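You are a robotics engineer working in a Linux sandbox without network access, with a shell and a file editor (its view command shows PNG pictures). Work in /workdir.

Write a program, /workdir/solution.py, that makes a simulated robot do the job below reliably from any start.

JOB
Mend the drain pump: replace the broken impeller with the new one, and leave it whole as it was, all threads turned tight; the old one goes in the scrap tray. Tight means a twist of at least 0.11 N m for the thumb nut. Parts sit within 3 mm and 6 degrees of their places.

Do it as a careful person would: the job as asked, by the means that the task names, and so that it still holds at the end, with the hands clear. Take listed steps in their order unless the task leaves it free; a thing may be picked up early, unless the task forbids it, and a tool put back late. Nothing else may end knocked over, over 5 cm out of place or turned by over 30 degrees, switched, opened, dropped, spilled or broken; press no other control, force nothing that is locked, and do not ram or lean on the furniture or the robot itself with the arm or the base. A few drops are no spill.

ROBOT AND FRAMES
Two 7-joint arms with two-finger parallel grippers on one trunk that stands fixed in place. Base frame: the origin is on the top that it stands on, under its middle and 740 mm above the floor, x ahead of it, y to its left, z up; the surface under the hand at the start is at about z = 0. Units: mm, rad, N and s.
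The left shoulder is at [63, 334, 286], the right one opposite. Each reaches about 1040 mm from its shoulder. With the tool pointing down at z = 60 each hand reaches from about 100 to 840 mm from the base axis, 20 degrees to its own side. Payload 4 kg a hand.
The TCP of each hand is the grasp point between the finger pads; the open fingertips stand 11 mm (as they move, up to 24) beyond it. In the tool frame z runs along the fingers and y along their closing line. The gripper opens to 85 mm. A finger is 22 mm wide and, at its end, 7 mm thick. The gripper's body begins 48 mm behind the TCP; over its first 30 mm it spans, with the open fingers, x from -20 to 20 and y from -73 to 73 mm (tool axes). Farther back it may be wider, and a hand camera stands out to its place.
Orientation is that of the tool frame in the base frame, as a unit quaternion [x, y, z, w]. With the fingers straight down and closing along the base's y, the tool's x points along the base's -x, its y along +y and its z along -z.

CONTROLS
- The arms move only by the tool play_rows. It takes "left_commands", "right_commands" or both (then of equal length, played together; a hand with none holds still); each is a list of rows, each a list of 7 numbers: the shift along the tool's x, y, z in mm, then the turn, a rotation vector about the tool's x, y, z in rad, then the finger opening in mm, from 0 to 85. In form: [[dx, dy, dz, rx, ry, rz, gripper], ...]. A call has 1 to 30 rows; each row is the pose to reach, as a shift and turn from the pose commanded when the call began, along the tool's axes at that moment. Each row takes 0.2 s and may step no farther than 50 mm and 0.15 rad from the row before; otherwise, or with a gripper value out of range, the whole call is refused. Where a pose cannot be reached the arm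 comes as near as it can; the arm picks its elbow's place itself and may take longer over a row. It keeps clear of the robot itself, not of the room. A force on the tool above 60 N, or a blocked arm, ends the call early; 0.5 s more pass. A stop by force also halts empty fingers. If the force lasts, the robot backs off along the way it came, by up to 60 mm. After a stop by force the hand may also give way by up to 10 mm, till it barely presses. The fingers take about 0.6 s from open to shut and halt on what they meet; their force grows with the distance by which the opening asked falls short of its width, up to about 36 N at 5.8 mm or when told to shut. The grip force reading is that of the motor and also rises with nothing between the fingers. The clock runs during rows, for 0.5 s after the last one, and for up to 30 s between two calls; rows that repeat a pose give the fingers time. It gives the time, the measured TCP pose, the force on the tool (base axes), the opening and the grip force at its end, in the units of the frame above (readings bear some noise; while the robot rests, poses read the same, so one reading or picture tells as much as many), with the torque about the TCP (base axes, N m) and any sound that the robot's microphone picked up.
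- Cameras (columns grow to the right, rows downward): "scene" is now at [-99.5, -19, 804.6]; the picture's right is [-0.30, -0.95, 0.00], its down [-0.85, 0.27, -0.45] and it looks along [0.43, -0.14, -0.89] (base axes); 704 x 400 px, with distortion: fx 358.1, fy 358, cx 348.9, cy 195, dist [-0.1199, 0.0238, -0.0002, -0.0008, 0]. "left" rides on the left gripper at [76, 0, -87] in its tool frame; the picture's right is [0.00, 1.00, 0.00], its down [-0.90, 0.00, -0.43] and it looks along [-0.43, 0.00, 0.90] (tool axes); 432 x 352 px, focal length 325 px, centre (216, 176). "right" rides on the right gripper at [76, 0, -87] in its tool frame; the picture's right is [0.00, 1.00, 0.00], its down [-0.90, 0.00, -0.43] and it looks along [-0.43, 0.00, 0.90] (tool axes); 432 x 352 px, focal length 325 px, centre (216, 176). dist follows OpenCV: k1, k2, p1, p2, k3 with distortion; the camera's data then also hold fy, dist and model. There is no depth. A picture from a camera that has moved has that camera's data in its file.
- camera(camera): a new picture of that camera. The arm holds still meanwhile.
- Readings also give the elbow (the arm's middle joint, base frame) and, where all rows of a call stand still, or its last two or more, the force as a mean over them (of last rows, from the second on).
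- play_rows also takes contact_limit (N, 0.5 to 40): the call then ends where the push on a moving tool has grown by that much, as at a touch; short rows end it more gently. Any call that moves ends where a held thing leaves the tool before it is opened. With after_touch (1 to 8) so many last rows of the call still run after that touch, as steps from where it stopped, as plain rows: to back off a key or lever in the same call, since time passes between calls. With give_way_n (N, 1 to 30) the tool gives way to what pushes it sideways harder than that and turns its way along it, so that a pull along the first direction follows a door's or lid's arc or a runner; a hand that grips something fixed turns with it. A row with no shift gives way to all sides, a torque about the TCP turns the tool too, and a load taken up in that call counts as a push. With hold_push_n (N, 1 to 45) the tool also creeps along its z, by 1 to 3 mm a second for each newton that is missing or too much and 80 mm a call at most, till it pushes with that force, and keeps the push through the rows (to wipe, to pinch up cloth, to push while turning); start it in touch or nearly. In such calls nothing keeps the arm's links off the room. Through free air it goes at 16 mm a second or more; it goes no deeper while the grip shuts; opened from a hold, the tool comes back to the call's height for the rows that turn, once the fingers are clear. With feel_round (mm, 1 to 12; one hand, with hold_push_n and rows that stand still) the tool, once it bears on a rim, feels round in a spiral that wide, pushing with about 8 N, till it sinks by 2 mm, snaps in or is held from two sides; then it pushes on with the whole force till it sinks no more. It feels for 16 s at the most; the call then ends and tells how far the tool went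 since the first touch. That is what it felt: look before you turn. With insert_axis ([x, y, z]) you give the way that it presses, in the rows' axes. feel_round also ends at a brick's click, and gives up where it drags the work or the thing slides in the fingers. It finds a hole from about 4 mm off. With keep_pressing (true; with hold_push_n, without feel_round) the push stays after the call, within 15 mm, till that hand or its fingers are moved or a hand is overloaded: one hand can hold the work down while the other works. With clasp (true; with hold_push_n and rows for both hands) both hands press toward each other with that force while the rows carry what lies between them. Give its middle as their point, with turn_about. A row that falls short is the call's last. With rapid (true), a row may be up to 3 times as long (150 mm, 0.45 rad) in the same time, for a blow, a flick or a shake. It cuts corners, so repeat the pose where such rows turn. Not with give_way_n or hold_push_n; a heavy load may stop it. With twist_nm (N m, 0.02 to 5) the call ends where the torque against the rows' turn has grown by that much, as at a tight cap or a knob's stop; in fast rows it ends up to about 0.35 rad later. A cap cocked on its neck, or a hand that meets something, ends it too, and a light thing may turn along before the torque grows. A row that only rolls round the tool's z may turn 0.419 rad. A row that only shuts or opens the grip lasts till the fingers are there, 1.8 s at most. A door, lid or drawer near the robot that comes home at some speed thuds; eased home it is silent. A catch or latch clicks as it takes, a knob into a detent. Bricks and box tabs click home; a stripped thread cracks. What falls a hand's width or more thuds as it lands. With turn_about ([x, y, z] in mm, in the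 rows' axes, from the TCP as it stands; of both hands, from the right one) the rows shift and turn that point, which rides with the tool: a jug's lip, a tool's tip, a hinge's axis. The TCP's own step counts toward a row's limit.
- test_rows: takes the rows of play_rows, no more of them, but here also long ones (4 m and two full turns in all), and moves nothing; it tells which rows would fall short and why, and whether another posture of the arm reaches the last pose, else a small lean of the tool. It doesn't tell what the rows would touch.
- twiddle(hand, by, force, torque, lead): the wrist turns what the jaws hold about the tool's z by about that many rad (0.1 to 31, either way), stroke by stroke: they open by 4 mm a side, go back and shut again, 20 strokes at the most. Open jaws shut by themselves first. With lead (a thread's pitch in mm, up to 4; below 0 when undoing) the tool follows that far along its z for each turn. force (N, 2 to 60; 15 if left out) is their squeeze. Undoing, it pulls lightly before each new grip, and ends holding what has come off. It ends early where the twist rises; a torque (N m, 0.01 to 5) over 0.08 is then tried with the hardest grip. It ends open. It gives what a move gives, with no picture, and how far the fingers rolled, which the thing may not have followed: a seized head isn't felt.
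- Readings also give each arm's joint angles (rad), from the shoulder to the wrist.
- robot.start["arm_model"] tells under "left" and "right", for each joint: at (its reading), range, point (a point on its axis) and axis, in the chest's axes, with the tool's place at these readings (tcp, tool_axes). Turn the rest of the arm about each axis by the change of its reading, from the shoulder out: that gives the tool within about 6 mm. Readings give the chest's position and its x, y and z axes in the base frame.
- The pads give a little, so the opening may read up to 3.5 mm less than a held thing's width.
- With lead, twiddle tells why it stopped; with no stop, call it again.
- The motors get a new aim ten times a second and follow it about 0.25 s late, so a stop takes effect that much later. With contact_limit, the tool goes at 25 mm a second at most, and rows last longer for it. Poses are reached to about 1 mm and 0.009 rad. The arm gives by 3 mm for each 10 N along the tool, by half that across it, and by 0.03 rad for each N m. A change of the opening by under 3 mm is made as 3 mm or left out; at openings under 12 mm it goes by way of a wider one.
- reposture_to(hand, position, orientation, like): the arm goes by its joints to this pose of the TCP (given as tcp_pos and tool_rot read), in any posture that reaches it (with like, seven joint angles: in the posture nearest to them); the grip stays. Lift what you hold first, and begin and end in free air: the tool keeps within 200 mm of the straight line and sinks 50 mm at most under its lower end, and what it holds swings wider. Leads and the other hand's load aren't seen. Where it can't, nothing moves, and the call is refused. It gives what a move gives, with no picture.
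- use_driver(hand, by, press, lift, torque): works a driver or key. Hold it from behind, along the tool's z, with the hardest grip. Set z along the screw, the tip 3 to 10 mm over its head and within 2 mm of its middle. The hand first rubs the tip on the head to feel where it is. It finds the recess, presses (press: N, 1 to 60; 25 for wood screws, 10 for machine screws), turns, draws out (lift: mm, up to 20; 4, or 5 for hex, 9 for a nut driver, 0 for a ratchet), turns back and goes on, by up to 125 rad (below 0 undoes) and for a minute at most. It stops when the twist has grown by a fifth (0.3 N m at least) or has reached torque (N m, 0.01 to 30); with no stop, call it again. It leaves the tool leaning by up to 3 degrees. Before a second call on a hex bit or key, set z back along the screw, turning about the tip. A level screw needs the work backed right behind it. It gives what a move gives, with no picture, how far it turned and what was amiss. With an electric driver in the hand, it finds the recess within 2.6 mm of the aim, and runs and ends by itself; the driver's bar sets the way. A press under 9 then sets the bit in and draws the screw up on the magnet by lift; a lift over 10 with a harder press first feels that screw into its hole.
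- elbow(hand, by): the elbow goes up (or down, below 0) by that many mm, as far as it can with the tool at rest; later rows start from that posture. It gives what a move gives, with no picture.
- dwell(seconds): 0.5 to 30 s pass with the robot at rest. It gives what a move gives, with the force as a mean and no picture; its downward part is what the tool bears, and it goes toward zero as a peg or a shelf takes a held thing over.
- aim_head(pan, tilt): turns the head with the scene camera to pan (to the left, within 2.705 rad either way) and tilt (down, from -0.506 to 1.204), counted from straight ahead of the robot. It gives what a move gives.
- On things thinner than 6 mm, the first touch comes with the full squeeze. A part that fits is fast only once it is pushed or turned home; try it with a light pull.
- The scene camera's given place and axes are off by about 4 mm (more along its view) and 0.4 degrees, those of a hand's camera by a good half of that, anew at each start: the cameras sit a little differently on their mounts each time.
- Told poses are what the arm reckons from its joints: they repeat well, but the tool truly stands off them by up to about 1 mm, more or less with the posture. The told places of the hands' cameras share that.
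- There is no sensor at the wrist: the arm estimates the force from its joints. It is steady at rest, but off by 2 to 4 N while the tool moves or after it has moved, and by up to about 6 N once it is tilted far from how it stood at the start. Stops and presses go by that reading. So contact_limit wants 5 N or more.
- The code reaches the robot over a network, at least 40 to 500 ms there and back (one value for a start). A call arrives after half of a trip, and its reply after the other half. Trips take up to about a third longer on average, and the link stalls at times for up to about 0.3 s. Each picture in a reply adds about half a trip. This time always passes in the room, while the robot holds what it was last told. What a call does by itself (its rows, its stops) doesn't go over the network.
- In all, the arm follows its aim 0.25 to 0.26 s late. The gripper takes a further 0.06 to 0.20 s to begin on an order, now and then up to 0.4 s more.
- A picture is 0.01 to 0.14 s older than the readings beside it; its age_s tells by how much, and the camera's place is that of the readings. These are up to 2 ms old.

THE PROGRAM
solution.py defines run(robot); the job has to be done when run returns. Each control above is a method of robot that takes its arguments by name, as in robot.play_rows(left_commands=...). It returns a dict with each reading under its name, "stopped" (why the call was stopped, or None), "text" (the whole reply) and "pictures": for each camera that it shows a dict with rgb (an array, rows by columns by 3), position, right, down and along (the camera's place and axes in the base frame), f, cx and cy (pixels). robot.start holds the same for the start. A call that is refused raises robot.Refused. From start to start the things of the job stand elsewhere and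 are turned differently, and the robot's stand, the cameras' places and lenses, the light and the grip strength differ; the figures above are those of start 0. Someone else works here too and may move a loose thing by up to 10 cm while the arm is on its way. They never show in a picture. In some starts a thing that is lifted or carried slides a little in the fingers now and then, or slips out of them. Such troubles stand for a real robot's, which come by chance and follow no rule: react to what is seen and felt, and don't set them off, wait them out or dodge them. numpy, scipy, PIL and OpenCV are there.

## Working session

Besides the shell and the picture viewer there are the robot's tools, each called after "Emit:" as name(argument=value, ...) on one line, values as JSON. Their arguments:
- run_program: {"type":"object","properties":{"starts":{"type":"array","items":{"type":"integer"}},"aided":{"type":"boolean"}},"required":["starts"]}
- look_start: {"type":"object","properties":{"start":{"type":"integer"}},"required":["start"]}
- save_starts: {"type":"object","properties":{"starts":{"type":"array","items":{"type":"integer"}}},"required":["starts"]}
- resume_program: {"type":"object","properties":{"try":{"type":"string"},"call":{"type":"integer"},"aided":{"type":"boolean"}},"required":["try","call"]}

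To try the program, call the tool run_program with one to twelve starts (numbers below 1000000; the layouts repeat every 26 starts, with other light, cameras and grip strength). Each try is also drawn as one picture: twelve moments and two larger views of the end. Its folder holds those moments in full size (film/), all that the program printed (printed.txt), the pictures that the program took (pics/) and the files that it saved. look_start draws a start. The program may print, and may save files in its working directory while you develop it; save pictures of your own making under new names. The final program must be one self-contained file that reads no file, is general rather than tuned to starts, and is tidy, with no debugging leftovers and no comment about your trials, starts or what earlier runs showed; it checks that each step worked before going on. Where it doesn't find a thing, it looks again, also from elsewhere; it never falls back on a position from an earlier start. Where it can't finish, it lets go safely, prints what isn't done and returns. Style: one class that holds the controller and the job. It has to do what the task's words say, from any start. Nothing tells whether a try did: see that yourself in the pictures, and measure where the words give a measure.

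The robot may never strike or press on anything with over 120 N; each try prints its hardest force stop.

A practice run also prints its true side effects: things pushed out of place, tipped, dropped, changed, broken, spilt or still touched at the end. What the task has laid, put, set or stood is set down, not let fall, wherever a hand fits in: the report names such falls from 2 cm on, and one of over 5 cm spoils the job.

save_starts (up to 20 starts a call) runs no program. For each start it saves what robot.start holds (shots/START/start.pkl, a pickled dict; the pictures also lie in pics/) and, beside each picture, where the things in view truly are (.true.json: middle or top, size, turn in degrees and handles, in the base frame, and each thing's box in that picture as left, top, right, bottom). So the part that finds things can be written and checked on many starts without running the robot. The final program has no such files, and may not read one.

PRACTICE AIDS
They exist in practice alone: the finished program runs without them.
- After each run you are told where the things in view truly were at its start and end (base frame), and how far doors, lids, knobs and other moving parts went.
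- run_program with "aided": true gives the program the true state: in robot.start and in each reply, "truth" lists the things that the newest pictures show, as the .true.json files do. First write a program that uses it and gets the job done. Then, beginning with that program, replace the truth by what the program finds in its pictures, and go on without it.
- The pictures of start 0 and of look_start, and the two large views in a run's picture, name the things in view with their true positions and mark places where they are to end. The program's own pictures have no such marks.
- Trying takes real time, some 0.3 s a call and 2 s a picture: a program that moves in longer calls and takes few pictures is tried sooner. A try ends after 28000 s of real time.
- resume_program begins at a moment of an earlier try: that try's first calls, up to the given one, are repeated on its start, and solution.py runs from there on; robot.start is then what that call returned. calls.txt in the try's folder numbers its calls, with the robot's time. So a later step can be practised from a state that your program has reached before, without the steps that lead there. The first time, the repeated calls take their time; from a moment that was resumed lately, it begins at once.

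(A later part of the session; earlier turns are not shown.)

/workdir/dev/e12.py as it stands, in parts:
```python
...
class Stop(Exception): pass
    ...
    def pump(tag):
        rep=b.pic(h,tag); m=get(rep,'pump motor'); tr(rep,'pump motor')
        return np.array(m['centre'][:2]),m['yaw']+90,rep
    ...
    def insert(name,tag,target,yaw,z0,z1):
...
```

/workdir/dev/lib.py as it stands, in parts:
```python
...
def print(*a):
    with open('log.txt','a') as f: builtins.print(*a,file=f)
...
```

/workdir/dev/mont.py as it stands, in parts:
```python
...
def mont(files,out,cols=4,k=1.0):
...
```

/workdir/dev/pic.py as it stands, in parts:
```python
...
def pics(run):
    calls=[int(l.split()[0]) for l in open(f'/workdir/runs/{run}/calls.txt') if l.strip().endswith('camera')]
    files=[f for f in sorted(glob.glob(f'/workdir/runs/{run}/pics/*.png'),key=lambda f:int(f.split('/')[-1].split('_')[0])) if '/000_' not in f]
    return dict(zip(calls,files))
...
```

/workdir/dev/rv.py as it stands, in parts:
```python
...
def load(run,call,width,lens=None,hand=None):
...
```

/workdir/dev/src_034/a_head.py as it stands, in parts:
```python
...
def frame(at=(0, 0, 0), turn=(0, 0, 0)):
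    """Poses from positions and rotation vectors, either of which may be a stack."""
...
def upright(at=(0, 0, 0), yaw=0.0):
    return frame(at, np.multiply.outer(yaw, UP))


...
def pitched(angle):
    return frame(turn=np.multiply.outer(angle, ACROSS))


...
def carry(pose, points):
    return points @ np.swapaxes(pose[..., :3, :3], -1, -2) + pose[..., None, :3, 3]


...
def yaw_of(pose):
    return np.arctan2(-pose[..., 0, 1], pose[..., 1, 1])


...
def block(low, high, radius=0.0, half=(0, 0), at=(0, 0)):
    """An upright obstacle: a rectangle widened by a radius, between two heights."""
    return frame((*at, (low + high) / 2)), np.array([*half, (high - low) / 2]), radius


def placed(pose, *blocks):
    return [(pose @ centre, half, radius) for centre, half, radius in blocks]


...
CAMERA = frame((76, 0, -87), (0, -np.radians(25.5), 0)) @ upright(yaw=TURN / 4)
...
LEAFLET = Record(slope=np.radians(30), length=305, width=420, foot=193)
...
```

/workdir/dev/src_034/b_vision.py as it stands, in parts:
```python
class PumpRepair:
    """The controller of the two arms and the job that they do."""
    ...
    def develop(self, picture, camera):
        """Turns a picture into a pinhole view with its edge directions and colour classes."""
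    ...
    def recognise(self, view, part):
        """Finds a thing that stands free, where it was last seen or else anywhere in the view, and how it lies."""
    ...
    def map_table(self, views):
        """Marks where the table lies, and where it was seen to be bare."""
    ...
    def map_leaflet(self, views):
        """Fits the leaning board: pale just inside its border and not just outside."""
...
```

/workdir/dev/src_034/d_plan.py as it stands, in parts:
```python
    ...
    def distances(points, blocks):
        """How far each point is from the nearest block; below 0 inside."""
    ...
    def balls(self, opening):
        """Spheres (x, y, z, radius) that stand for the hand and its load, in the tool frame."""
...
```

Emit:
run_program(starts=[2081,2108,2136,2163,2192,2220,2248,2276,2305,2333,2362,2391])

```text
start 2081: the program ran to its end; ended at 1411 s after 549 calls; force stops 0; side effects: none; picture: runs/034_start2081/film.png
truly, at the start (base frame, mm): new impeller middle [52.0, 138.0, 11.0], turned 135.0 degrees; pump chamber middle [184.0, 241.0, 76.0], turned -135.0 degrees; inlet cover middle [194.0, 230.0, 108.0], turned -135.0 degrees; thumb nut middle [219.0, 205.0, 104.0], turned -135.0 degrees; thumb nut middle [201.0, 287.0, 104.0], turned -135.0 degrees; thumb nut middle [137.0, 223.0, 104.0], turned -135.0 degrees; scrap tray top [303.0, 440.0, 4.0], turned -161.0 degrees; leaflet middle [376.0, 100.0, 133.0], turned -144.0 degrees; scrap tray middle [303.0, 440.0, 13.0], turned -161.0 degrees; pump motor middle [184.0, 240.0, 55.0], turned -135.0 degrees
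truly, at the end (base frame, mm): pump chamber middle [185.0, 241.0, 76.0], turned -135.0 degrees; inlet cover middle [195.0, 230.0, 108.0], turned -136.0 degrees; thumb nut middle [220.0, 205.0, 104.0], turned -24.0 degrees; thumb nut middle [203.0, 287.0, 104.0], turned 2.0 degrees; thumb nut middle [138.0, 224.0, 104.0], turned -90.0 degrees; broken impeller middle [304.0, 439.0, 15.0], turned -11.0 degrees; scrap tray top [303.0, 440.0, 4.0], turned -161.0 degrees; pump motor middle [185.0, 240.0, 55.0], turned -136.0 degrees; scrap tray middle [303.0, 440.0, 13.0], turned -161.0 degrees; leaflet middle [376.0, 100.0, 133.0], turned -144.0 degrees
The pump is mended.

start 2108: the program ran to its end; ended at 1311 s after 535 calls; force stops 0; side effects: none; picture: runs/034_start2108/film.png
truly, at the start (base frame, mm): new impeller middle [336.0, -411.0, 11.0], turned -131.0 degrees; pump chamber middle [184.0, -241.0, 76.0], turned -45.0 degrees; inlet cover middle [194.0, -230.0, 108.0], turned -45.0 degrees; thumb nut middle [219.0, -205.0, 104.0], turned -45.0 degrees; thumb nut middle [137.0, -223.0, 104.0], turned -45.0 degrees; thumb nut middle [201.0, -287.0, 104.0], turned -45.0 degrees; scrap tray top [68.0, -115.0, 4.0], turned -79.0 degrees; leaflet middle [398.0, -12.0, 133.0], turned -44.0 degrees
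truly, at the end (base frame, mm): new impeller middle [186.0, -241.0, 74.0], turned -165.0 degrees; pump chamber middle [186.0, -241.0, 76.0], turned -45.0 degrees; inlet cover middle [197.0, -231.0, 108.0], turned -45.0 degrees; thumb nut middle [221.0, -205.0, 104.0], turned 65.0 degrees; thumb nut middle [139.0, -224.0, 104.0], turned 66.0 degrees; thumb nut middle [203.0, -288.0, 104.0], turned -1.0 degrees; broken impeller middle [68.0, -115.0, 15.0], turned 12.0 degrees; scrap tray top [68.0, -115.0, 4.0], turned -79.0 degrees; pump motor middle [186.0, -241.0, 55.0], turned -45.0 degrees; scrap tray middle [68.0, -115.0, 13.0], turned -79.0 degrees; leaflet middle [398.0, -12.0, 133.0], turned -44.0 degrees
The pump is mended.

start 2136: the program ran to its end; ended at 1465 s after 600 calls; force stops 0; side effects: none; picture: runs/034_start2136/film.png
truly, at the start (base frame, mm): new impeller middle [81.0, 70.0, 11.0], turned -22.0 degrees; pump chamber middle [184.0, 241.0, 76.0], turned -135.0 degrees; inlet cover middle [194.0, 230.0, 108.0], turned -135.0 degrees; thumb nut middle [219.0, 205.0, 104.0], turned -135.0 degrees; thumb nut middle [201.0, 287.0, 104.0], turned -135.0 degrees; thumb nut middle [137.0, 223.0, 104.0], turned -135.0 degrees; scrap tray top [342.0, 353.0, 4.0], turned -139.0 degrees; leaflet middle [327.0, 82.0, 133.0], turned -137.0 degrees; pump motor middle [184.0, 240.0, 55.0], turned -135.0 degrees; scrap tray middle [342.0, 353.0, 13.0], turned -139.0 degrees
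truly, at the end (base frame, mm): new impeller middle [186.0, 241.0, 74.0], turned -15.0 degrees; pump chamber middle [185.0, 242.0, 76.0], turned -135.0 degrees; inlet cover middle [196.0, 230.0, 108.0], turned -136.0 degrees; thumb nut middle [221.0, 205.0, 104.0], turned 67.0 degrees; thumb nut middle [203.0, 288.0, 104.0], turned 158.0 degrees; thumb nut middle [138.0, 224.0, 104.0], turned -13.0 degrees; pump motor middle [185.0, 241.0, 55.0], turned -135.0 degrees; leaflet middle [327.0, 82.0, 133.0], turned -137.0 degrees; scrap tray middle [342.0, 353.0, 13.0], turned -139.0 degrees
The pump is mended.

start 2163: the program ran to its end; ended at 1488 s after 534 calls; force stops 0; side effects: none; picture: runs/034_start2163/film.png
truly, at the start (base frame, mm): new impeller middle [343.0, -366.0, 11.0], turned -105.0 degrees; pump chamber middle [184.0, -241.0, 76.0], turned -45.0 degrees; inlet cover middle [194.0, -230.0, 108.0], turned -45.0 degrees; thumb nut middle [219.0, -205.0, 104.0], turned -45.0 degrees; thumb nut middle [137.0, -223.0, 104.0], turned -45.0 degrees; thumb nut middle [201.0, -287.0, 104.0], turned -45.0 degrees; scrap tray top [6.0, -154.0, 4.0], turned -11.0 degrees; leaflet middle [380.0, -75.0, 133.0], turned -31.0 degrees; pump motor middle [184.0, -240.0, 55.0], turned -45.0 degrees
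truly, at the end (base frame, mm): new impeller middle [184.0, -239.0, 74.0], turned -104.0 degrees; pump chamber middle [184.0, -239.0, 76.0], turned -44.0 degrees; inlet cover middle [195.0, -229.0, 108.0], turned -44.0 degrees; thumb nut middle [219.0, -203.0, 104.0], turned 46.0 degrees; thumb nut middle [137.0, -222.0, 104.0], turned 40.0 degrees; thumb nut middle [202.0, -285.0, 104.0], turned 6.0 degrees; broken impeller middle [6.0, -152.0, 15.0], turned -71.0 degrees; scrap tray top [6.0, -154.0, 4.0], turned -11.0 degrees; pump motor middle [184.0, -239.0, 55.0], turned -44.0 degrees; scrap tray middle [6.0, -154.0, 13.0], turned -11.0 degrees; leaflet middle [380.0, -75.0, 133.0], turned -31.0 degrees
The pump is mended.

start 2192: the program ran to its end; ended at 1413 s after 564 calls; force stops 0; side effects: none; picture: runs/034_start2192/film.png
truly, at the start (base frame, mm): new impeller middle [144.0, 55.0, 11.0], turned 129.0 degrees; pump chamber middle [160.0, 200.0, 76.0], turned -90.0 degrees; inlet cover middle [174.0, 200.0, 108.0], turned -90.0 degrees; thumb nut middle [210.0, 200.0, 104.0], turned -90.0 degrees; thumb nut middle [139.0, 245.0, 104.0], turned -90.0 degrees; thumb nut middle [139.0, 155.0, 104.0], turned -90.0 degrees; leaflet middle [465.0, 173.0, 133.0], turned -73.0 degrees; scrap tray middle [206.0, 479.0, 13.0], turned -112.0 degrees; pump motor middle [160.0, 200.0, 55.0], turned -90.0 degrees
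truly, at the end (base frame, mm): new impeller middle [160.0, 199.0, 74.0], turned 150.0 degrees; pump chamber middle [160.0, 199.0, 76.0], turned -90.0 degrees; inlet cover middle [175.0, 199.0, 108.0], turned -90.0 degrees; thumb nut middle [210.0, 199.0, 104.0], turned 78.0 degrees; thumb nut middle [138.0, 244.0, 104.0], turned 70.0 degrees; thumb nut middle [139.0, 154.0, 104.0], turned 8.0 degrees; broken impeller middle [209.0, 479.0, 15.0], turned -82.0 degrees; scrap tray top [206.0, 479.0, 4.0], turned -112.0 degrees; pump motor middle [160.0, 199.0, 55.0], turned -90.0 degrees; leaflet middle [465.0, 173.0, 133.0], turned -73.0 degrees; scrap tray middle [206.0, 479.0, 13.0], turned -112.0 degrees
The pump is mended.

start 2220: the program ran to its end; ended at 1463 s after 573 calls; force stops 0; side effects: none; picture: runs/034_start2220/film.png
truly, at the start (base frame, mm): new impeller middle [-4.0, 156.0, 11.0], turned -130.0 degrees; pump chamber middle [184.0, 241.0, 76.0], turned -135.0 degrees; inlet cover middle [194.0, 230.0, 108.0], turned -135.0 degrees; thumb nut middle [219.0, 205.0, 104.0], turned -135.0 degrees; thumb nut middle [201.0, 287.0, 104.0], turned -135.0 degrees; thumb nut middle [137.0, 223.0, 104.0], turned -135.0 degrees; leaflet middle [439.0, 32.0, 133.0], turned -143.0 degrees; pump motor middle [184.0, 240.0, 55.0], turned -135.0 degrees; scrap tray middle [199.0, 509.0, 13.0], turned -135.0 degrees
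truly, at the end (base frame, mm): new impeller middle [186.0, 242.0, 74.0], turned 165.0 degrees; pump chamber middle [186.0, 242.0, 76.0], turned -135.0 degrees; inlet cover middle [196.0, 231.0, 108.0], turned -136.0 degrees; thumb nut middle [221.0, 206.0, 104.0], turned 11.0 degrees; thumb nut middle [203.0, 289.0, 104.0], turned -31.0 degrees; thumb nut middle [139.0, 225.0, 104.0], turned -44.0 degrees; pump motor middle [186.0, 242.0, 55.0], turned -135.0 degrees; leaflet middle [439.0, 32.0, 133.0], turned -143.0 degrees
The pump is mended.

start 2248: the program ran to its end; ended at 1360 s after 556 calls; force stops 0; side effects: none; picture: runs/034_start2248/film.png
truly, at the start (base frame, mm): new impeller middle [-1.0, -495.0, 11.0], turned -75.0 degrees; pump chamber middle [160.0, -200.0, 76.0], turned -90.0 degrees; inlet cover middle [174.0, -200.0, 108.0], turned -90.0 degrees; thumb nut middle [210.0, -200.0, 104.0], turned -90.0 degrees; thumb nut middle [139.0, -155.0, 104.0], turned -90.0 degrees; thumb nut middle [139.0, -245.0, 104.0], turned -90.0 degrees; scrap tray top [133.0, 17.0, 4.0], turned -126.0 degrees; leaflet middle [352.0, -227.0, 133.0], turned -85.0 degrees
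truly, at the end (base frame, mm): new impeller middle [163.0, -195.0, 74.0], turned 30.0 degrees; pump chamber middle [162.0, -195.0, 76.0], turned -90.0 degrees; inlet cover middle [177.0, -195.0, 108.0], turned -90.0 degrees; thumb nut middle [213.0, -195.0, 104.0], turned 37.0 degrees; thumb nut middle [142.0, -149.0, 104.0], turned -3.0 degrees; thumb nut middle [141.0, -240.0, 104.0], turned -33.0 degrees; broken impeller middle [132.0, 17.0, 15.0], turned -96.0 degrees; scrap tray top [133.0, 17.0, 4.0], turned -126.0 degrees; pump motor middle [163.0, -195.0, 55.0], turned -90.0 degrees; leaflet middle [352.0, -227.0, 133.0], turned -85.0 degrees; scrap tray middle [133.0, 17.0, 13.0], turned -126.0 degrees
The pump is mended.

start 2276: the program ran to its end; ended at 1347 s after 566 calls; force stops 0; side effects: none; picture: runs/034_start2276/film.png
truly, at the start (base frame, mm): new impeller middle [90.0, 85.0, 11.0], turned 114.0 degrees; pump chamber middle [184.0, 241.0, 76.0], turned -135.0 degrees; inlet cover middle [194.0, 230.0, 108.0], turned -135.0 degrees; thumb nut middle [219.0, 205.0, 104.0], turned -135.0 degrees; thumb nut middle [201.0, 287.0, 104.0], turned -135.0 degrees; thumb nut middle [137.0, 223.0, 104.0], turned -135.0 degrees; scrap tray top [270.0, 520.0, 4.0], turned -166.0 degrees; leaflet middle [443.0, 89.0, 133.0], turned -143.0 degrees; scrap tray middle [270.0, 520.0, 13.0], turned -166.0 degrees; pump motor middle [184.0, 240.0, 55.0], turned -135.0 degrees
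truly, at the end (base frame, mm): new impeller middle [186.0, 242.0, 74.0], turned 105.0 degrees; pump chamber middle [186.0, 242.0, 76.0], turned -135.0 degrees; inlet cover middle [196.0, 231.0, 108.0], turned -136.0 degrees; thumb nut middle [222.0, 206.0, 104.0], turned 30.0 degrees; thumb nut middle [204.0, 288.0, 104.0], turned -20.0 degrees; thumb nut middle [139.0, 224.0, 104.0], turned -11.0 degrees; broken impeller middle [271.0, 519.0, 15.0], turned 44.0 degrees; scrap tray top [270.0, 520.0, 4.0], turned -166.0 degrees; pump motor middle [186.0, 241.0, 55.0], turned -135.0 degrees; leaflet middle [443.0, 89.0, 133.0], turned -143.0 degrees; scrap tray middle [270.0, 520.0, 13.0], turned -166.0 degrees
The pump is mended.

start 2305: the program ran to its end; ended at 1390 s after 544 calls; force stops 0; side effects: none; picture: runs/034_start2305/film.png
truly, at the start (base frame, mm): new impeller middle [92.0, 148.0, 11.0], turned -80.0 degrees; pump chamber middle [184.0, 241.0, 76.0], turned -135.0 degrees; inlet cover middle [194.0, 230.0, 108.0], turned -135.0 degrees; thumb nut middle [219.0, 205.0, 104.0], turned -135.0 degrees; thumb nut middle [201.0, 287.0, 104.0], turned -135.0 degrees; thumb nut middle [137.0, 223.0, 104.0], turned -135.0 degrees; leaflet middle [428.0, 171.0, 133.0], turned -146.0 degrees; pump motor middle [184.0, 240.0, 55.0], turned -135.0 degrees
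truly, at the end (base frame, mm): new impeller middle [185.0, 242.0, 74.0], turned 165.0 degrees; pump chamber middle [185.0, 243.0, 76.0], turned -135.0 degrees; inlet cover middle [195.0, 231.0, 108.0], turned -136.0 degrees; thumb nut middle [220.0, 207.0, 104.0], turned 7.0 degrees; thumb nut middle [202.0, 289.0, 104.0], turned -36.0 degrees; thumb nut middle [138.0, 225.0, 104.0], turned -54.0 degrees; broken impeller middle [175.0, 451.0, 15.0], turned -160.0 degrees; scrap tray top [174.0, 452.0, 4.0], turned -115.0 degrees; pump motor middle [185.0, 242.0, 55.0], turned -135.0 degrees; leaflet middle [435.0, 181.0, 133.0], turned -146.0 degrees; scrap tray middle [174.0, 452.0, 13.0], turned -115.0 degrees
The pump is mended.

start 2333: the program ran to its end; ended at 1401 s after 541 calls; force stops 0; side effects: none; picture: runs/034_start2333/film.png
truly, at the start (base frame, mm): new impeller middle [337.0, -527.0, 11.0], turned -123.0 degrees; pump chamber middle [184.0, -241.0, 76.0], turned -45.0 degrees; inlet cover middle [194.0, -230.0, 108.0], turned -45.0 degrees; thumb nut middle [219.0, -205.0, 104.0], turned -45.0 degrees; thumb nut middle [137.0, -223.0, 104.0], turned -45.0 degrees; thumb nut middle [201.0, -287.0, 104.0], turned -45.0 degrees; scrap tray top [59.0, -122.0, 4.0], turned -65.0 degrees; leaflet middle [300.0, 56.0, 133.0], turned -33.0 degrees; pump motor middle [184.0, -240.0, 55.0], turned -45.0 degrees
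truly, at the end (base frame, mm): new impeller middle [184.0, -240.0, 74.0], turned -46.0 degrees; pump chamber middle [184.0, -240.0, 76.0], turned -46.0 degrees; inlet cover middle [195.0, -230.0, 108.0], turned -46.0 degrees; thumb nut middle [220.0, -205.0, 104.0], turned 41.0 degrees; thumb nut middle [137.0, -222.0, 104.0], turned 44.0 degrees; thumb nut middle [200.0, -287.0, 104.0], turned 4.0 degrees; broken impeller middle [59.0, -121.0, 15.0], turned -95.0 degrees; scrap tray top [59.0, -122.0, 4.0], turned -65.0 degrees; pump motor middle [184.0, -239.0, 55.0], turned -46.0 degrees; scrap tray middle [59.0, -122.0, 13.0], turned -65.0 degrees; leaflet middle [300.0, 56.0, 133.0], turned -33.0 degrees
The pump is mended.

start 2362: the program ran to its end; ended at 1303 s after 515 calls; force stops 0; side effects: none; picture: runs/034_start2362/film.png
truly, at the start (base frame, mm): new impeller middle [48.0, 145.0, 11.0], turned -180.0 degrees; pump chamber middle [184.0, 241.0, 76.0], turned -135.0 degrees; inlet cover middle [194.0, 230.0, 108.0], turned -135.0 degrees; thumb nut middle [219.0, 205.0, 104.0], turned -135.0 degrees; thumb nut middle [201.0, 287.0, 104.0], turned -135.0 degrees; thumb nut middle [137.0, 223.0, 104.0], turned -135.0 degrees; scrap tray top [313.0, 385.0, 4.0], turned -135.0 degrees; leaflet middle [459.0, 123.0, 133.0], turned -136.0 degrees; scrap tray middle [313.0, 385.0, 13.0], turned -135.0 degrees; pump motor middle [184.0, 240.0, 55.0], turned -135.0 degrees
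truly, at the end (base frame, mm): pump chamber middle [185.0, 242.0, 76.0], turned -135.0 degrees; inlet cover middle [195.0, 231.0, 108.0], turned -136.0 degrees; thumb nut middle [220.0, 206.0, 104.0], turned 25.0 degrees; thumb nut middle [202.0, 288.0, 104.0], turned 5.0 degrees; thumb nut middle [138.0, 225.0, 104.0], turned -6.0 degrees; broken impeller middle [302.0, 370.0, 17.0], turned 70.0 degrees; scrap tray top [313.0, 386.0, 4.0], turned -135.0 degrees; pump motor middle [185.0, 241.0, 55.0], turned -135.0 degrees; scrap tray middle [313.0, 386.0, 13.0], turned -135.0 degrees; leaflet middle [459.0, 123.0, 133.0], turned -136.0 degrees
The broken impeller slipped from the fingers.
The pump is mended.

start 2391: the program ran to its end; ended at 1431 s after 517 calls; force stops 0; side effects: none; picture: runs/034_start2391/film.png
truly, at the start (base frame, mm): new impeller middle [-1.0, 109.0, 11.0], turned 132.0 degrees; pump chamber middle [184.0, 241.0, 76.0], turned -135.0 degrees; inlet cover middle [194.0, 230.0, 108.0], turned -135.0 degrees; thumb nut middle [219.0, 205.0, 104.0], turned -135.0 degrees; thumb nut middle [201.0, 287.0, 104.0], turned -135.0 degrees; thumb nut middle [137.0, 223.0, 104.0], turned -135.0 degrees; scrap tray top [273.0, 374.0, 4.0], turned -113.0 degrees; leaflet middle [326.0, 62.0, 133.0], turned -146.0 degrees; pump motor middle [184.0, 240.0, 55.0], turned -135.0 degrees; scrap tray middle [273.0, 374.0, 13.0], turned -113.0 degrees
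truly, at the end (base frame, mm): new impeller middle [185.0, 242.0, 74.0], turned 104.0 degrees; pump chamber middle [184.0, 242.0, 76.0], turned -135.0 degrees; inlet cover middle [195.0, 231.0, 108.0], turned -136.0 degrees; thumb nut middle [220.0, 206.0, 104.0], turned 5.0 degrees; thumb nut middle [202.0, 289.0, 104.0], turned -75.0 degrees; thumb nut middle [138.0, 225.0, 104.0], turned 3.0 degrees; pump motor middle [185.0, 242.0, 55.0], turned -135.0 degrees; leaflet middle [326.0, 62.0, 133.0], turned -146.0 degrees; scrap tray middle [274.0, 374.0, 13.0], turned -113.0 degrees
The pump is mended.
```

```bash
cd /workdir; md5sum solution.py runs/034_start2081/solution.py; cat dev/pic.py; for s in 2081 2136 2220 2305 2362 2391; do echo "== $s"; ls runs/034_start$s/film | tr '\n' ' '; ls runs/034_start$s/pics/*.png | wc -l; cat runs/034_start$s/printed.txt; done; head -5 runs/034_start2362/calls.txt | cut -c1-300; grep -n -i "left the tool" runs/034_start2362/calls.txt | cut -c1-300
```

```text
ed58dd80c7ed33d2ff26afc64f51a39f  solution.py
ed58dd80c7ed33d2ff26afc64f51a39f  runs/034_start2081/solution.py
import sys,glob,re
def pics(run):
    calls=[int(l.split()[0]) for l in open(f'/workdir/runs/{run}/calls.txt') if l.strip().endswith('camera')]
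    files=[f for f in sorted(glob.glob(f'/workdir/runs/{run}/pics/*.png'),key=lambda f:int(f.split('/')[-1].split('_')[0])) if '/000_' not in f]
    return dict(zip(calls,files))
if __name__=='__main__':
    from mont import mont
    fs=[]
    for a in sys.argv[3:]:
        if '_' in a: P=pics(a); continue
        c=min((k for k in P if k>=int(a))); fs.append(P[c])
    mont(fs,'/workdir/dev/a.png',int(sys.argv[1]),float(sys.argv[2])); print(fs)
== 2081
00_0s.png 01_38s.png 02_71s.png 03_135s.png 04_204s.png 05_331s.png 06_463s.png 07_678s.png 08_796s.png 09_987s.png 10_1156s.png 11_1411s.png 92
The pump is mended.
== 2136
00_0s.png 01_39s.png 02_76s.png 03_147s.png 04_218s.png 05_347s.png 06_487s.png 07_712s.png 08_838s.png 09_1033s.png 10_1210s.png 11_1465s.png 99
The pump is mended.
== 2220
00_0s.png 01_39s.png 02_92s.png 03_145s.png 04_242s.png 05_386s.png 06_601s.png 07_699s.png 08_821s.png 09_965s.png 10_1197s.png 11_1463s.png 105
The pump is mended.
== 2305
00_0s.png 01_39s.png 02_74s.png 03_127s.png 04_220s.png 05_311s.png 06_488s.png 07_643s.png 08_794s.png 09_984s.png 10_1156s.png 11_1390s.png 90
The pump is mended.
== 2362
00_0s.png 01_34s.png 02_72s.png 03_118s.png 04_208s.png 05_288s.png 06_455s.png 07_631s.png 08_781s.png 09_918s.png 10_1142s.png 11_1303s.png 85
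The broken impeller slipped from the fingers.
The pump is mended.
== 2391
00_0s.png 01_43s.png 02_76s.png 03_148s.png 04_220s.png 05_349s.png 06_483s.png 07_711s.png 08_833s.png 09_1031s.png 10_1213s.png 11_1431s.png 87
The pump is mended.
1 8.1 s reposture_to
2 11.3 s reposture_to
3 14.6 s reposture_to
4 16.4 s reposture_to
5 18.1 s reposture_to
```

View /workdir/runs/034_start2362/film.png

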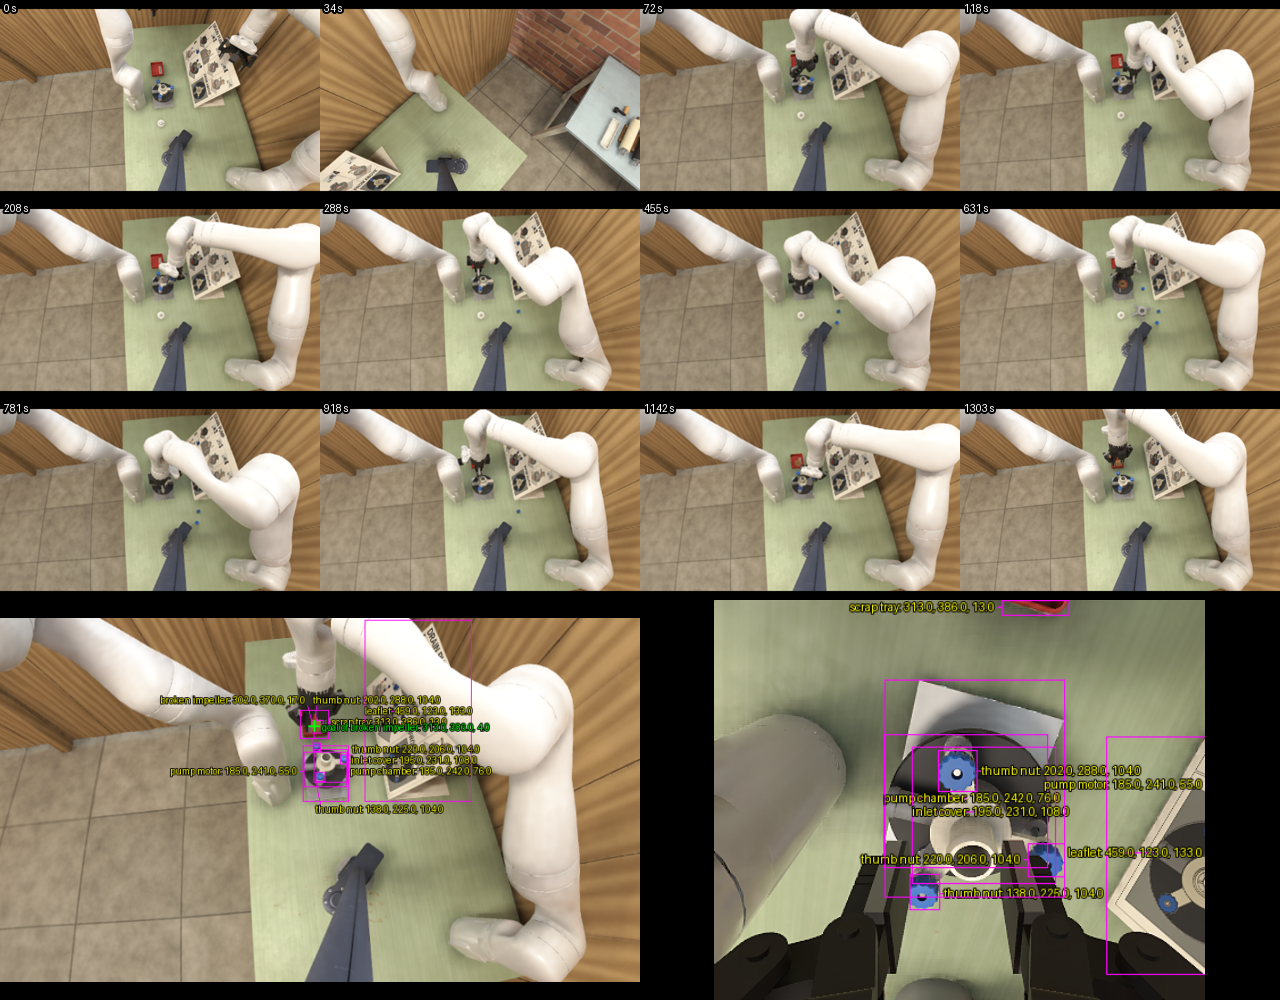

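View /workdir/runs/034_start2305/film.png

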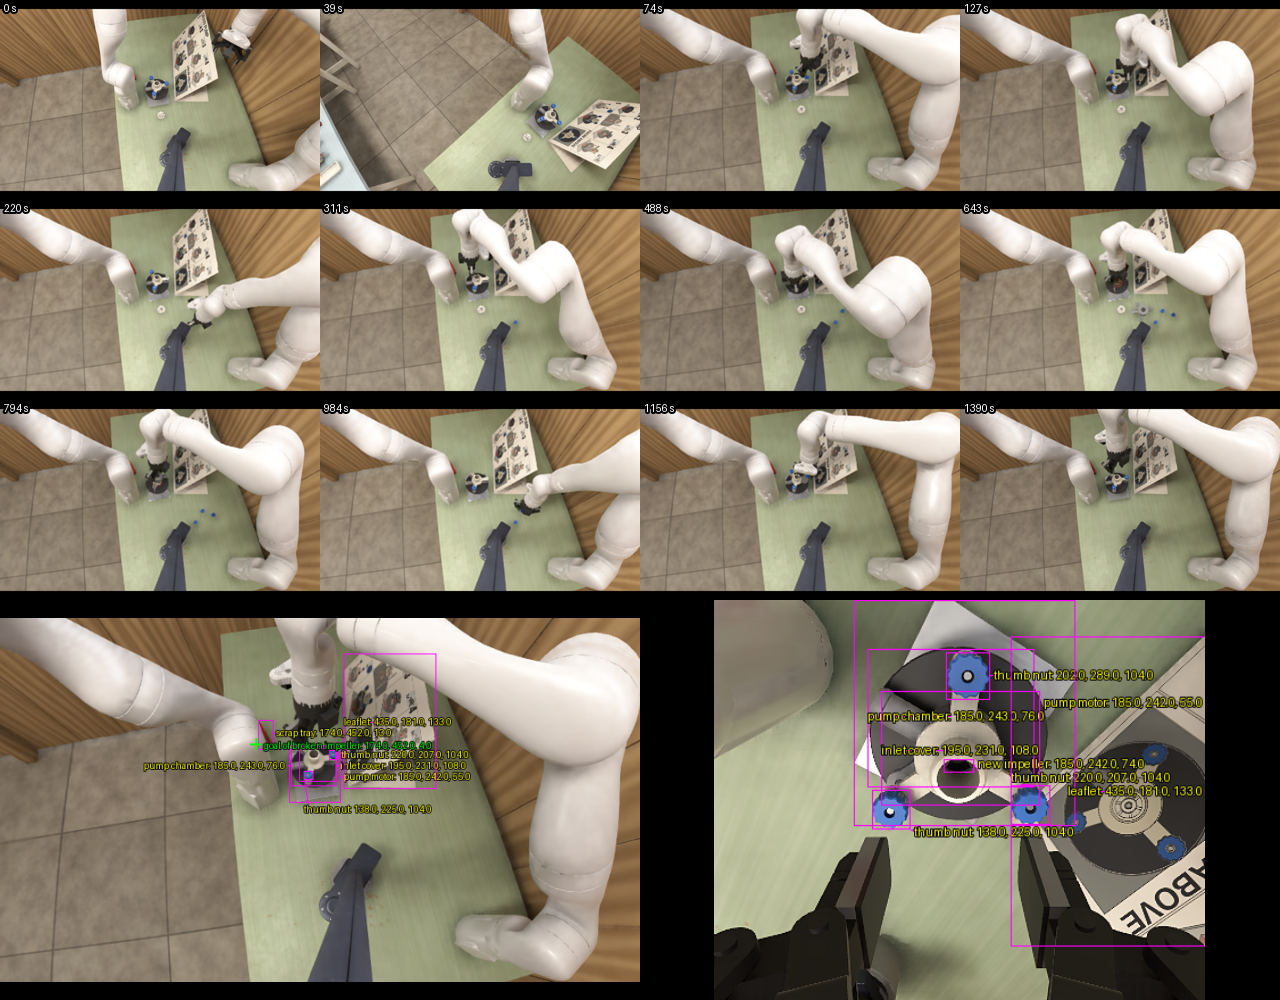

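```bash
cd /workdir/dev; cat mont.py | head -20; python - <<'E'
import sys,cv2,numpy as np,glob,json
sys.path.insert(0,'.')
from pic import pics
from mont import mont
out=[]
for s in (2081,2136,2220,2362,2391):
    P=pics(f'034_start{s}'); ks=sorted(P); T={int(l.split()[0]):l.split()[1] for l in open(f'/workdir/runs/034_start{s}/calls.txt') if l.split()[0].isdigit()}
    red=[]
    for k in ks:
        if 'scene' in P[k]: continue
        im=cv2.imread(P[k]).astype(float)+6; r=np.log(im[...,2]/im[...,1]); b=np.log(im[...,0]/im[...,1])
        red.append((k,((r>.45)&(b>-.45)).sum()))
    last=[k for k,n in red if n>7000][-1]; i=ks.index(last)
    print(s,[(k,T[k]) for k in ks[i-1:i+9]])
    out+=[P[k] for k in (ks[i],ks[i+2],ks[i+4],ks[i+5],ks[i+6])]
mont(out,'/workdir/dev/a.png',5,0.68)
F=sorted(glob.glob('/workdir/runs/034_start2305/film/*.png')); ims=[cv2.imread(f) for f in F]; print(ims[0].shape)
tiles=[cv2.putText(cv2.resize(im[10:220,340:520],None,fx=1.6,fy=1.6),f.split('/')[-1][3:-4],(4,18),0,.6,(0,0,255),2) for im,f in zip(ims[2:],F[2:])]
cv2.imwrite('b.png',np.vstack([np.hstack(tiles[:5]),np.hstack(tiles[5:])]))
E
```

```text
import sys, cv2, numpy as np, os
def mont(files,out,cols=4,k=1.0):
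    ims=[]
    for f in files:
        im=cv2.imread(f) if isinstance(f,str) else f[1]
        name=f if isinstance(f,str) else f[0]
        if k!=1: im=cv2.resize(im,None,fx=k,fy=k,interpolation=cv2.INTER_CUBIC if k>1 else cv2.INTER_AREA)
        im=im.copy()
        cv2.putText(im,'/'.join(name.split('/')[-2:])[:-4] if name.endswith('.png') else name,(3,12),0,0.42,(0,255,255),1); ims.append(im)
    h=max(i.shape[0] for i in ims); w=max(i.shape[1] for i in ims)
    ims=[cv2.copyMakeBorder(i,0,h-i.shape[0],0,w-i.shape[1],0) for i in ims]
    while len(ims)%cols: ims.append(np.zeros_like(ims[0]))
    cv2.imwrite(out,np.vstack([np.hstack(ims[i:i+cols]) for i in range(0,len(ims),cols)]))
if __name__=='__main__':
    mont(sys.argv[4:],sys.argv[1],int(sys.argv[2]),float(sys.argv[3]))
2081 [(265, '727.2'), (269, '736.2'), (281, '760.9'), (284, '762.9'), (291, '775.3'), (293, '779.0'), (300, '789.0'), (303, '792.4'), (309, '801.9'), (311, '804.4')]
2136 [(379, '936.6'), (390, '959.0'), (400, '980.0'), (414, '1012.4'), (422, '1027.0'), (427, '1038.1'), (433, '1048.3'), (435, '1050.5'), (443, '1065.0'), (452, '1100.8')]
2220 [(265, '730.9'), (269, '739.9'), (272, '745.0'), (275, '747.7'), (281, '758.9'), (283, '762.9'), (290, '772.6'), (293, '776.1'), (296, '780.9'), (299, '784.0')]
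2362 [(288, '729.7'), (291, '732.9'), (298, '743.0'), (300, '745.4'), (304, '752.1'), (307, '755.1'), (313, '762.6'), (315, '764.7'), (323, '777.2'), (332, '807.2')]
2391 [(403, '1120.8'), (406, '1124.8'), (413, '1135.3'), (415, '1138.0'), (424, '1159.7'), (433, '1206.5'), (443, '1253.3'), (446, '1256.2'), (463, '1300.7'), (477, '1337.9')]
(400, 640, 3)
```

```bash
cd /workdir/dev; python - <<'E'
import sys,cv2,numpy as np
sys.path.insert(0,'.')
from pic import pics
from mont import mont
out=[]
for s,(a,b) in ((2081,(715,795)),(2362,(640,760)),(2136,(715,830)),(2220,(715,800)),(2391,(715,800))):
    P=pics(f'034_start{s}'); T={int(l.split()[0]):float(l.split()[1]) for l in open(f'/workdir/runs/034_start{s}/calls.txt') if l.split()[0].isdigit()}
    ks=[k for k in sorted(P) if a<=T[k]<=b and 'scene' not in P[k]]; print(s,len(ks))
    if s in (2081,2362): ks=ks[:16]
    else: ks=ks[:8]
    row=[('%d %.0fs'%(s,T[k]),cv2.imread(P[k])) for k in ks]
    while len(row)%8: row.append(('',np.zeros((352,432,3),np.uint8)))
    out+=row
mont(out,'/workdir/dev/a.png',8,0.5)
E
```

```text
2081 10
2362 17
2136 12
2220 13
2391 11
```

View /workdir/dev/a.png

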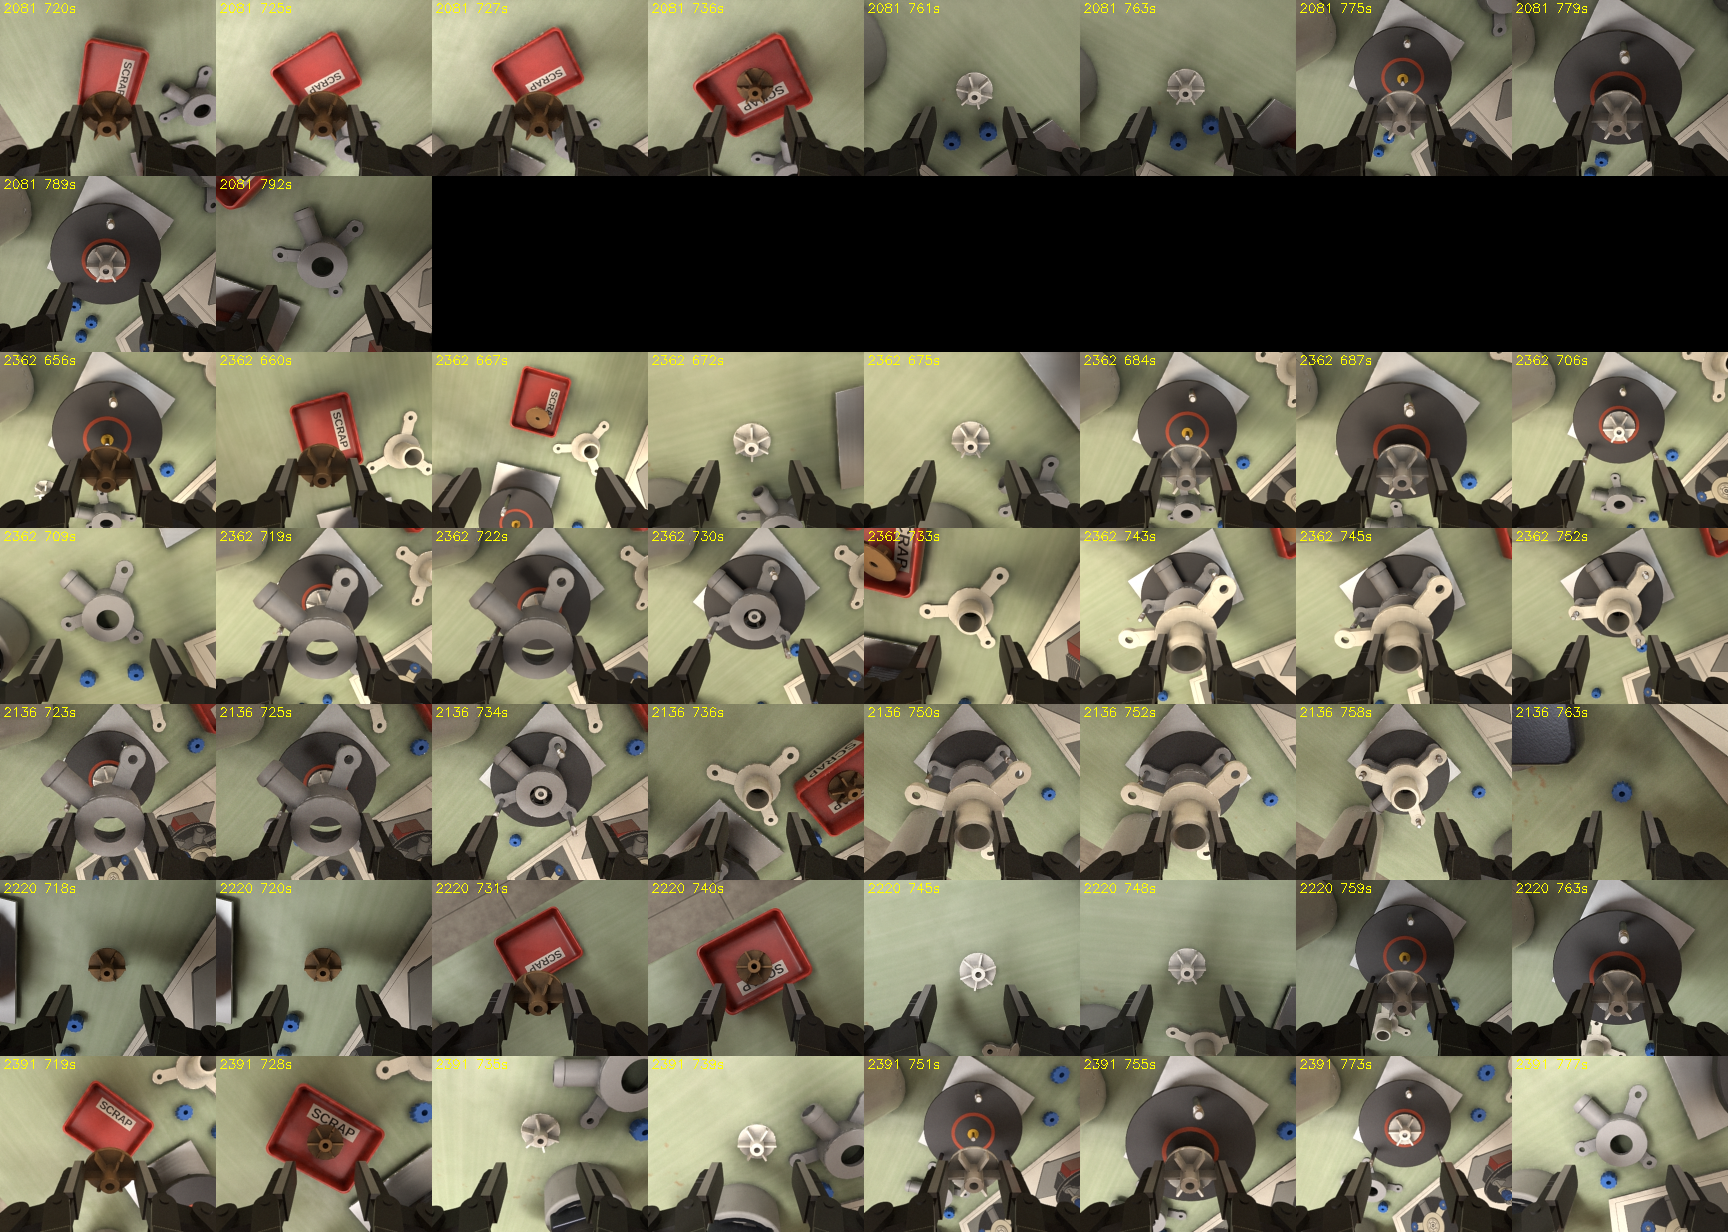

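View /workdir/dev/b.png

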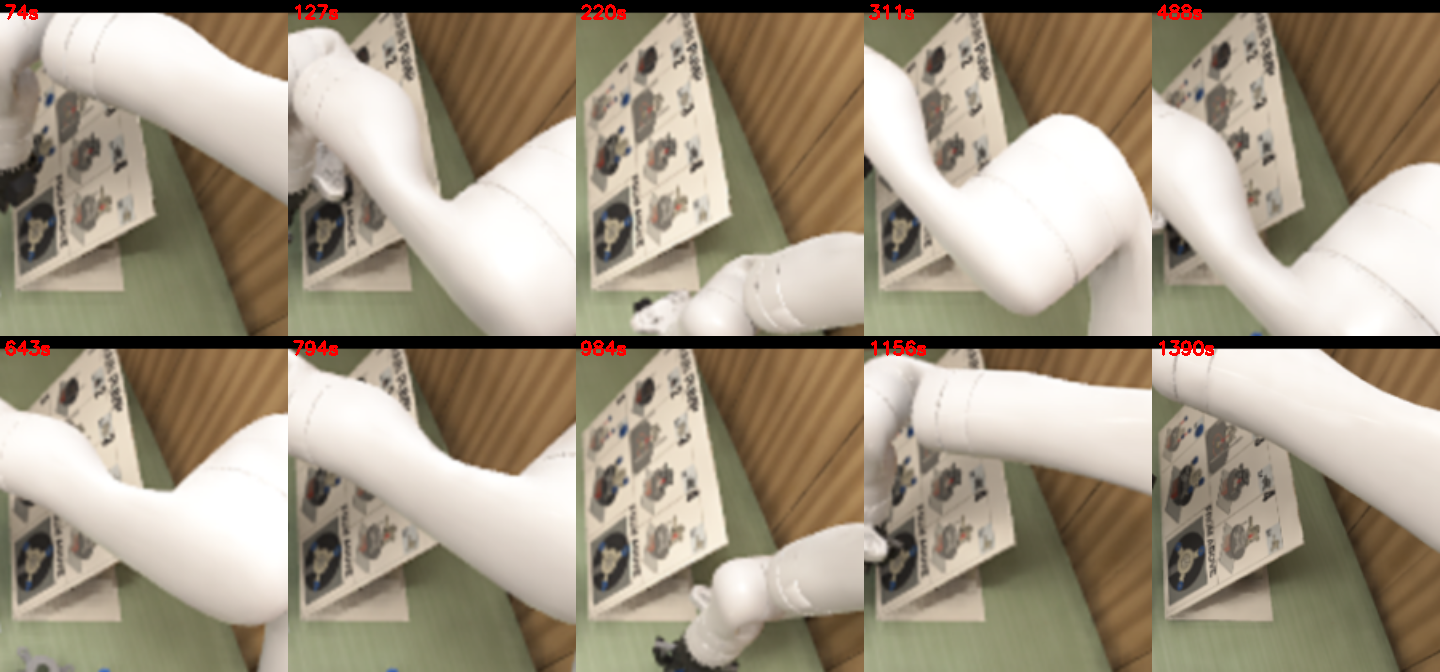

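```bash
cd /workdir/dev; cat rv.py | head -40; ls ../runs/034_start2305/pics | head -30 | tr '\n' ' '; cat ../runs/034_start2305/pics/010_*.json | head -c 900; echo; python - <<'E'
import sys,json,numpy as np
sys.path.insert(0,'.')
from pic import pics
P=pics('034_start2305'); L=[l.split() for l in open('/workdir/runs/034_start2305/calls.txt') if l.split()[0].isdigit()]; T={int(l[0]):float(l[1]) for l in L}
for k in sorted(P):
    if 195<T[k]<520:
        j=json.load(open(P[k][:-4]+'.json')); print(k,T[k],P[k].split('/')[-1],np.round(j['position']),np.round(j['along'],2))
E
```

```text
"""replay pictures of a run offline"""
from tv import *
from pic import pics
def load(run,call,width,lens=None,hand=None):
    P=pics(run); f=P[min(k for k in P if k>=call)]; d=json.load(open(f[:-4]+'.json')); d['rgb']=cv2.imread(f)[...,::-1]
    cam=f[:-4].split('_')[-1]
    st=pickle.load(open('/workdir/shots/0/start.pkl','rb')); j=PumpRepair(Record(start=dict(st))); j.hand=j.main=cam
    txt=open(f'/workdir/runs/{run}/log.txt').read(); m=re.search(r'lens \[(.*?)\] \[(.*?)\]',txt)
    if m and cam!='scene': j.lens[cam]=frame(np.array(m.group(1).split(),float),np.array(m.group(2).split(),float)/1000)
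    j.reading[cam+'_gripper_width']=width
    v=j.develop(d,cam)
    if cam!='scene': j.reading[cam+'_tcp_pos']=v.tool[:3,3]; j.reading[cam+'_tool_rot']=Rotation.from_matrix(v.tool[:3,:3]).as_quat()
    return j,v
def pp(T): return '(%.1f %.1f %.1f y%.1f t%.1f)'%(*T[:3,3],np.degrees(yaw_of(T)),np.degrees(tilt_of(T)))
000_left.json 000_left.png 000_right.json 000_right.png 000_scene.json 000_scene.png 015_scene.json 015_scene.png 017_scene.json 017_scene.png 019_scene.json 019_scene.png 021_scene.json 021_scene.png 030_right.json 030_right.png 034_right.json 034_right.png 039_right.json 039_right.png 044_right.json 044_right.png 047_right.json 047_right.png 058_right.json 058_right.png 073_right.json 073_right.png 086_right.json 086_right.png 
68 205.0 092_right.png [251. 275. 219.] [-0.18 -0.39 -0.9 ]
71 207.7 096_right.png [249. 275. 234.] [-0.18 -0.39 -0.9 ]
75 215.5 100_right.png [168.  29. 172.] [-0.18 -0.39 -0.9 ]
80 225.3 106_right.png [217. 362. 264.] [-0.1  -0.42 -0.9 ]
87 242.1 114_right.png [250. 227. 211.] [-0.28  0.34 -0.9 ]
96 281.6 126_right.png [250. 228. 214.] [-0.28  0.33 -0.9 ]
105 320.8 137_right.png [250. 227. 215.] [-0.28  0.34 -0.9 ]
114 360.1 148_right.png [250. 229. 218.] [-0.27  0.34 -0.9 ]
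117 368.5 151_right.png [258. 338. 219.] [-0.32 -0.29 -0.9 ]
120 371.2 155_right.png [258. 338. 234.] [-0.32 -0.29 -0.9 ]
124 380.9 159_right.png [278.  -5. 172.] [-0.38 -0.2  -0.9 ]
129 391.1 165_right.png [177. 289. 266.] [-0.21 -0.37 -0.9 ]
137 405.6 173_right.png [192. 169. 213.] [-0.3   0.31 -0.9 ]
146 435.6 184_right.png [191. 169. 214.] [-0.3   0.31 -0.9 ]
155 465.5 194_right.png [191. 168. 215.] [-0.3   0.32 -0.9 ]
164 495.2 204_right.png [191. 169. 216.] [-0.3   0.31 -0.9 ]cat: '../runs/034_start2305/pics/010_*.json': No such file or directory
```

```bash
cd /workdir/dev; cat > t30.py <<'E'
from tv import *
import os
D='/workdir/runs/034_start2305/pics/'
def pic(n):
    d=json.load(open(D+n+'.json')); d['rgb']=cv2.imread(D+n+'.png')[...,::-1]; return d
st=pickle.load(open('/workdir/shots/0/start.pkl','rb')); j=PumpRepair(Record(start=dict(st)))
s0=pic('000_scene')
def sc(n):
    d=pic(n); return {**s0,**d}
views=[j.develop(sc(n),'scene') for n in ('000_scene','015_scene','017_scene','019_scene','021_scene')]
j.map_table(views[:1]); print(j.recognise(views[0],j.pump),j.pump.pose[:3,3]); j.map_table(views); n=len(j.fixtures); j.map_leaflet(views)
c=j.fixtures[-1][0]; print('fitted foot middle',c[:3,3],np.degrees(yaw_of(c)),'true (428,171) yaw',-146+90)
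L=upright((428,171,0),np.radians(-56))@frame((-96,0,0)); true=placed(L@pitched(LEAFLET.slope),block(0,305,1,(0,210)))
j.hand=j.main='right'; fitted=j.fixtures[n:n+1]
b=j.balls(31)
for n_ in ('100_right','106_right','114_right','151_right','155_right','159_right','165_right','173_right'):
    d=pic(n_); T=np.eye(4); T[:3]=np.c_[d['right'],d['down'],d['along'],d['position']]; T=T@inv(CAMERA)
    print(n_,T[:3,3].round(),'to true %.0f fitted %.0f'%tuple((j.distances(carry(T,b[:,:3]),B)-b[:,3]).min() for B in (true,fitted)))
mont([D+n+'.png' for n in ('114_right','126_right','137_right','148_right','100_right','159_right','165_right','173_right')],'a.png',4,0.9)
E
python t30.py; sed -n '112,132p' ../runs/034_start2305/calls.txt | tr '\n' ';'
```

```text
True [187.66 250.57   0.  ]
fitted foot middle [438.78 178.28   5.  ] -54.61747436390365 true (428,171) yaw -56
100_right [136. -39.  85.] to true 69 fitted 71
106_right [199. 288. 177.] to true 169 fitted 160
114_right [202. 287. 125.] to true 136 fitted 128
151_right [202. 287. 132.] to true 143 fitted 135
155_right [202. 286. 147.] to true 151 fitted 142
159_right [210. -40.  85.] to true 28 fitted 20
165_right [140. 223. 179.] to true 151 fitted 144
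173_right [139. 224. 126.] to true 123 fitted 117
112 355.2 s play_rows;113 360.0 s play_rows;114 360.1 s camera;115 365.3 s play_rows;116 368.4 s play_rows;117 368.5 s camera;118 369.7 s play_rows;119 371.1 s play_rows;120 371.2 s camera;121 372.2 s play_rows;122 376.7 s test_rows;123 380.7 s play_rows;124 380.9 s camera;125 385.1 s play_rows;126 387.1 s play_rows;127 387.4 s test_rows;128 391.0 s play_rows;129 391.1 s camera;130 394.1 s play_rows;131 394.9 s play_rows;132 395.1 s test_rows;
```

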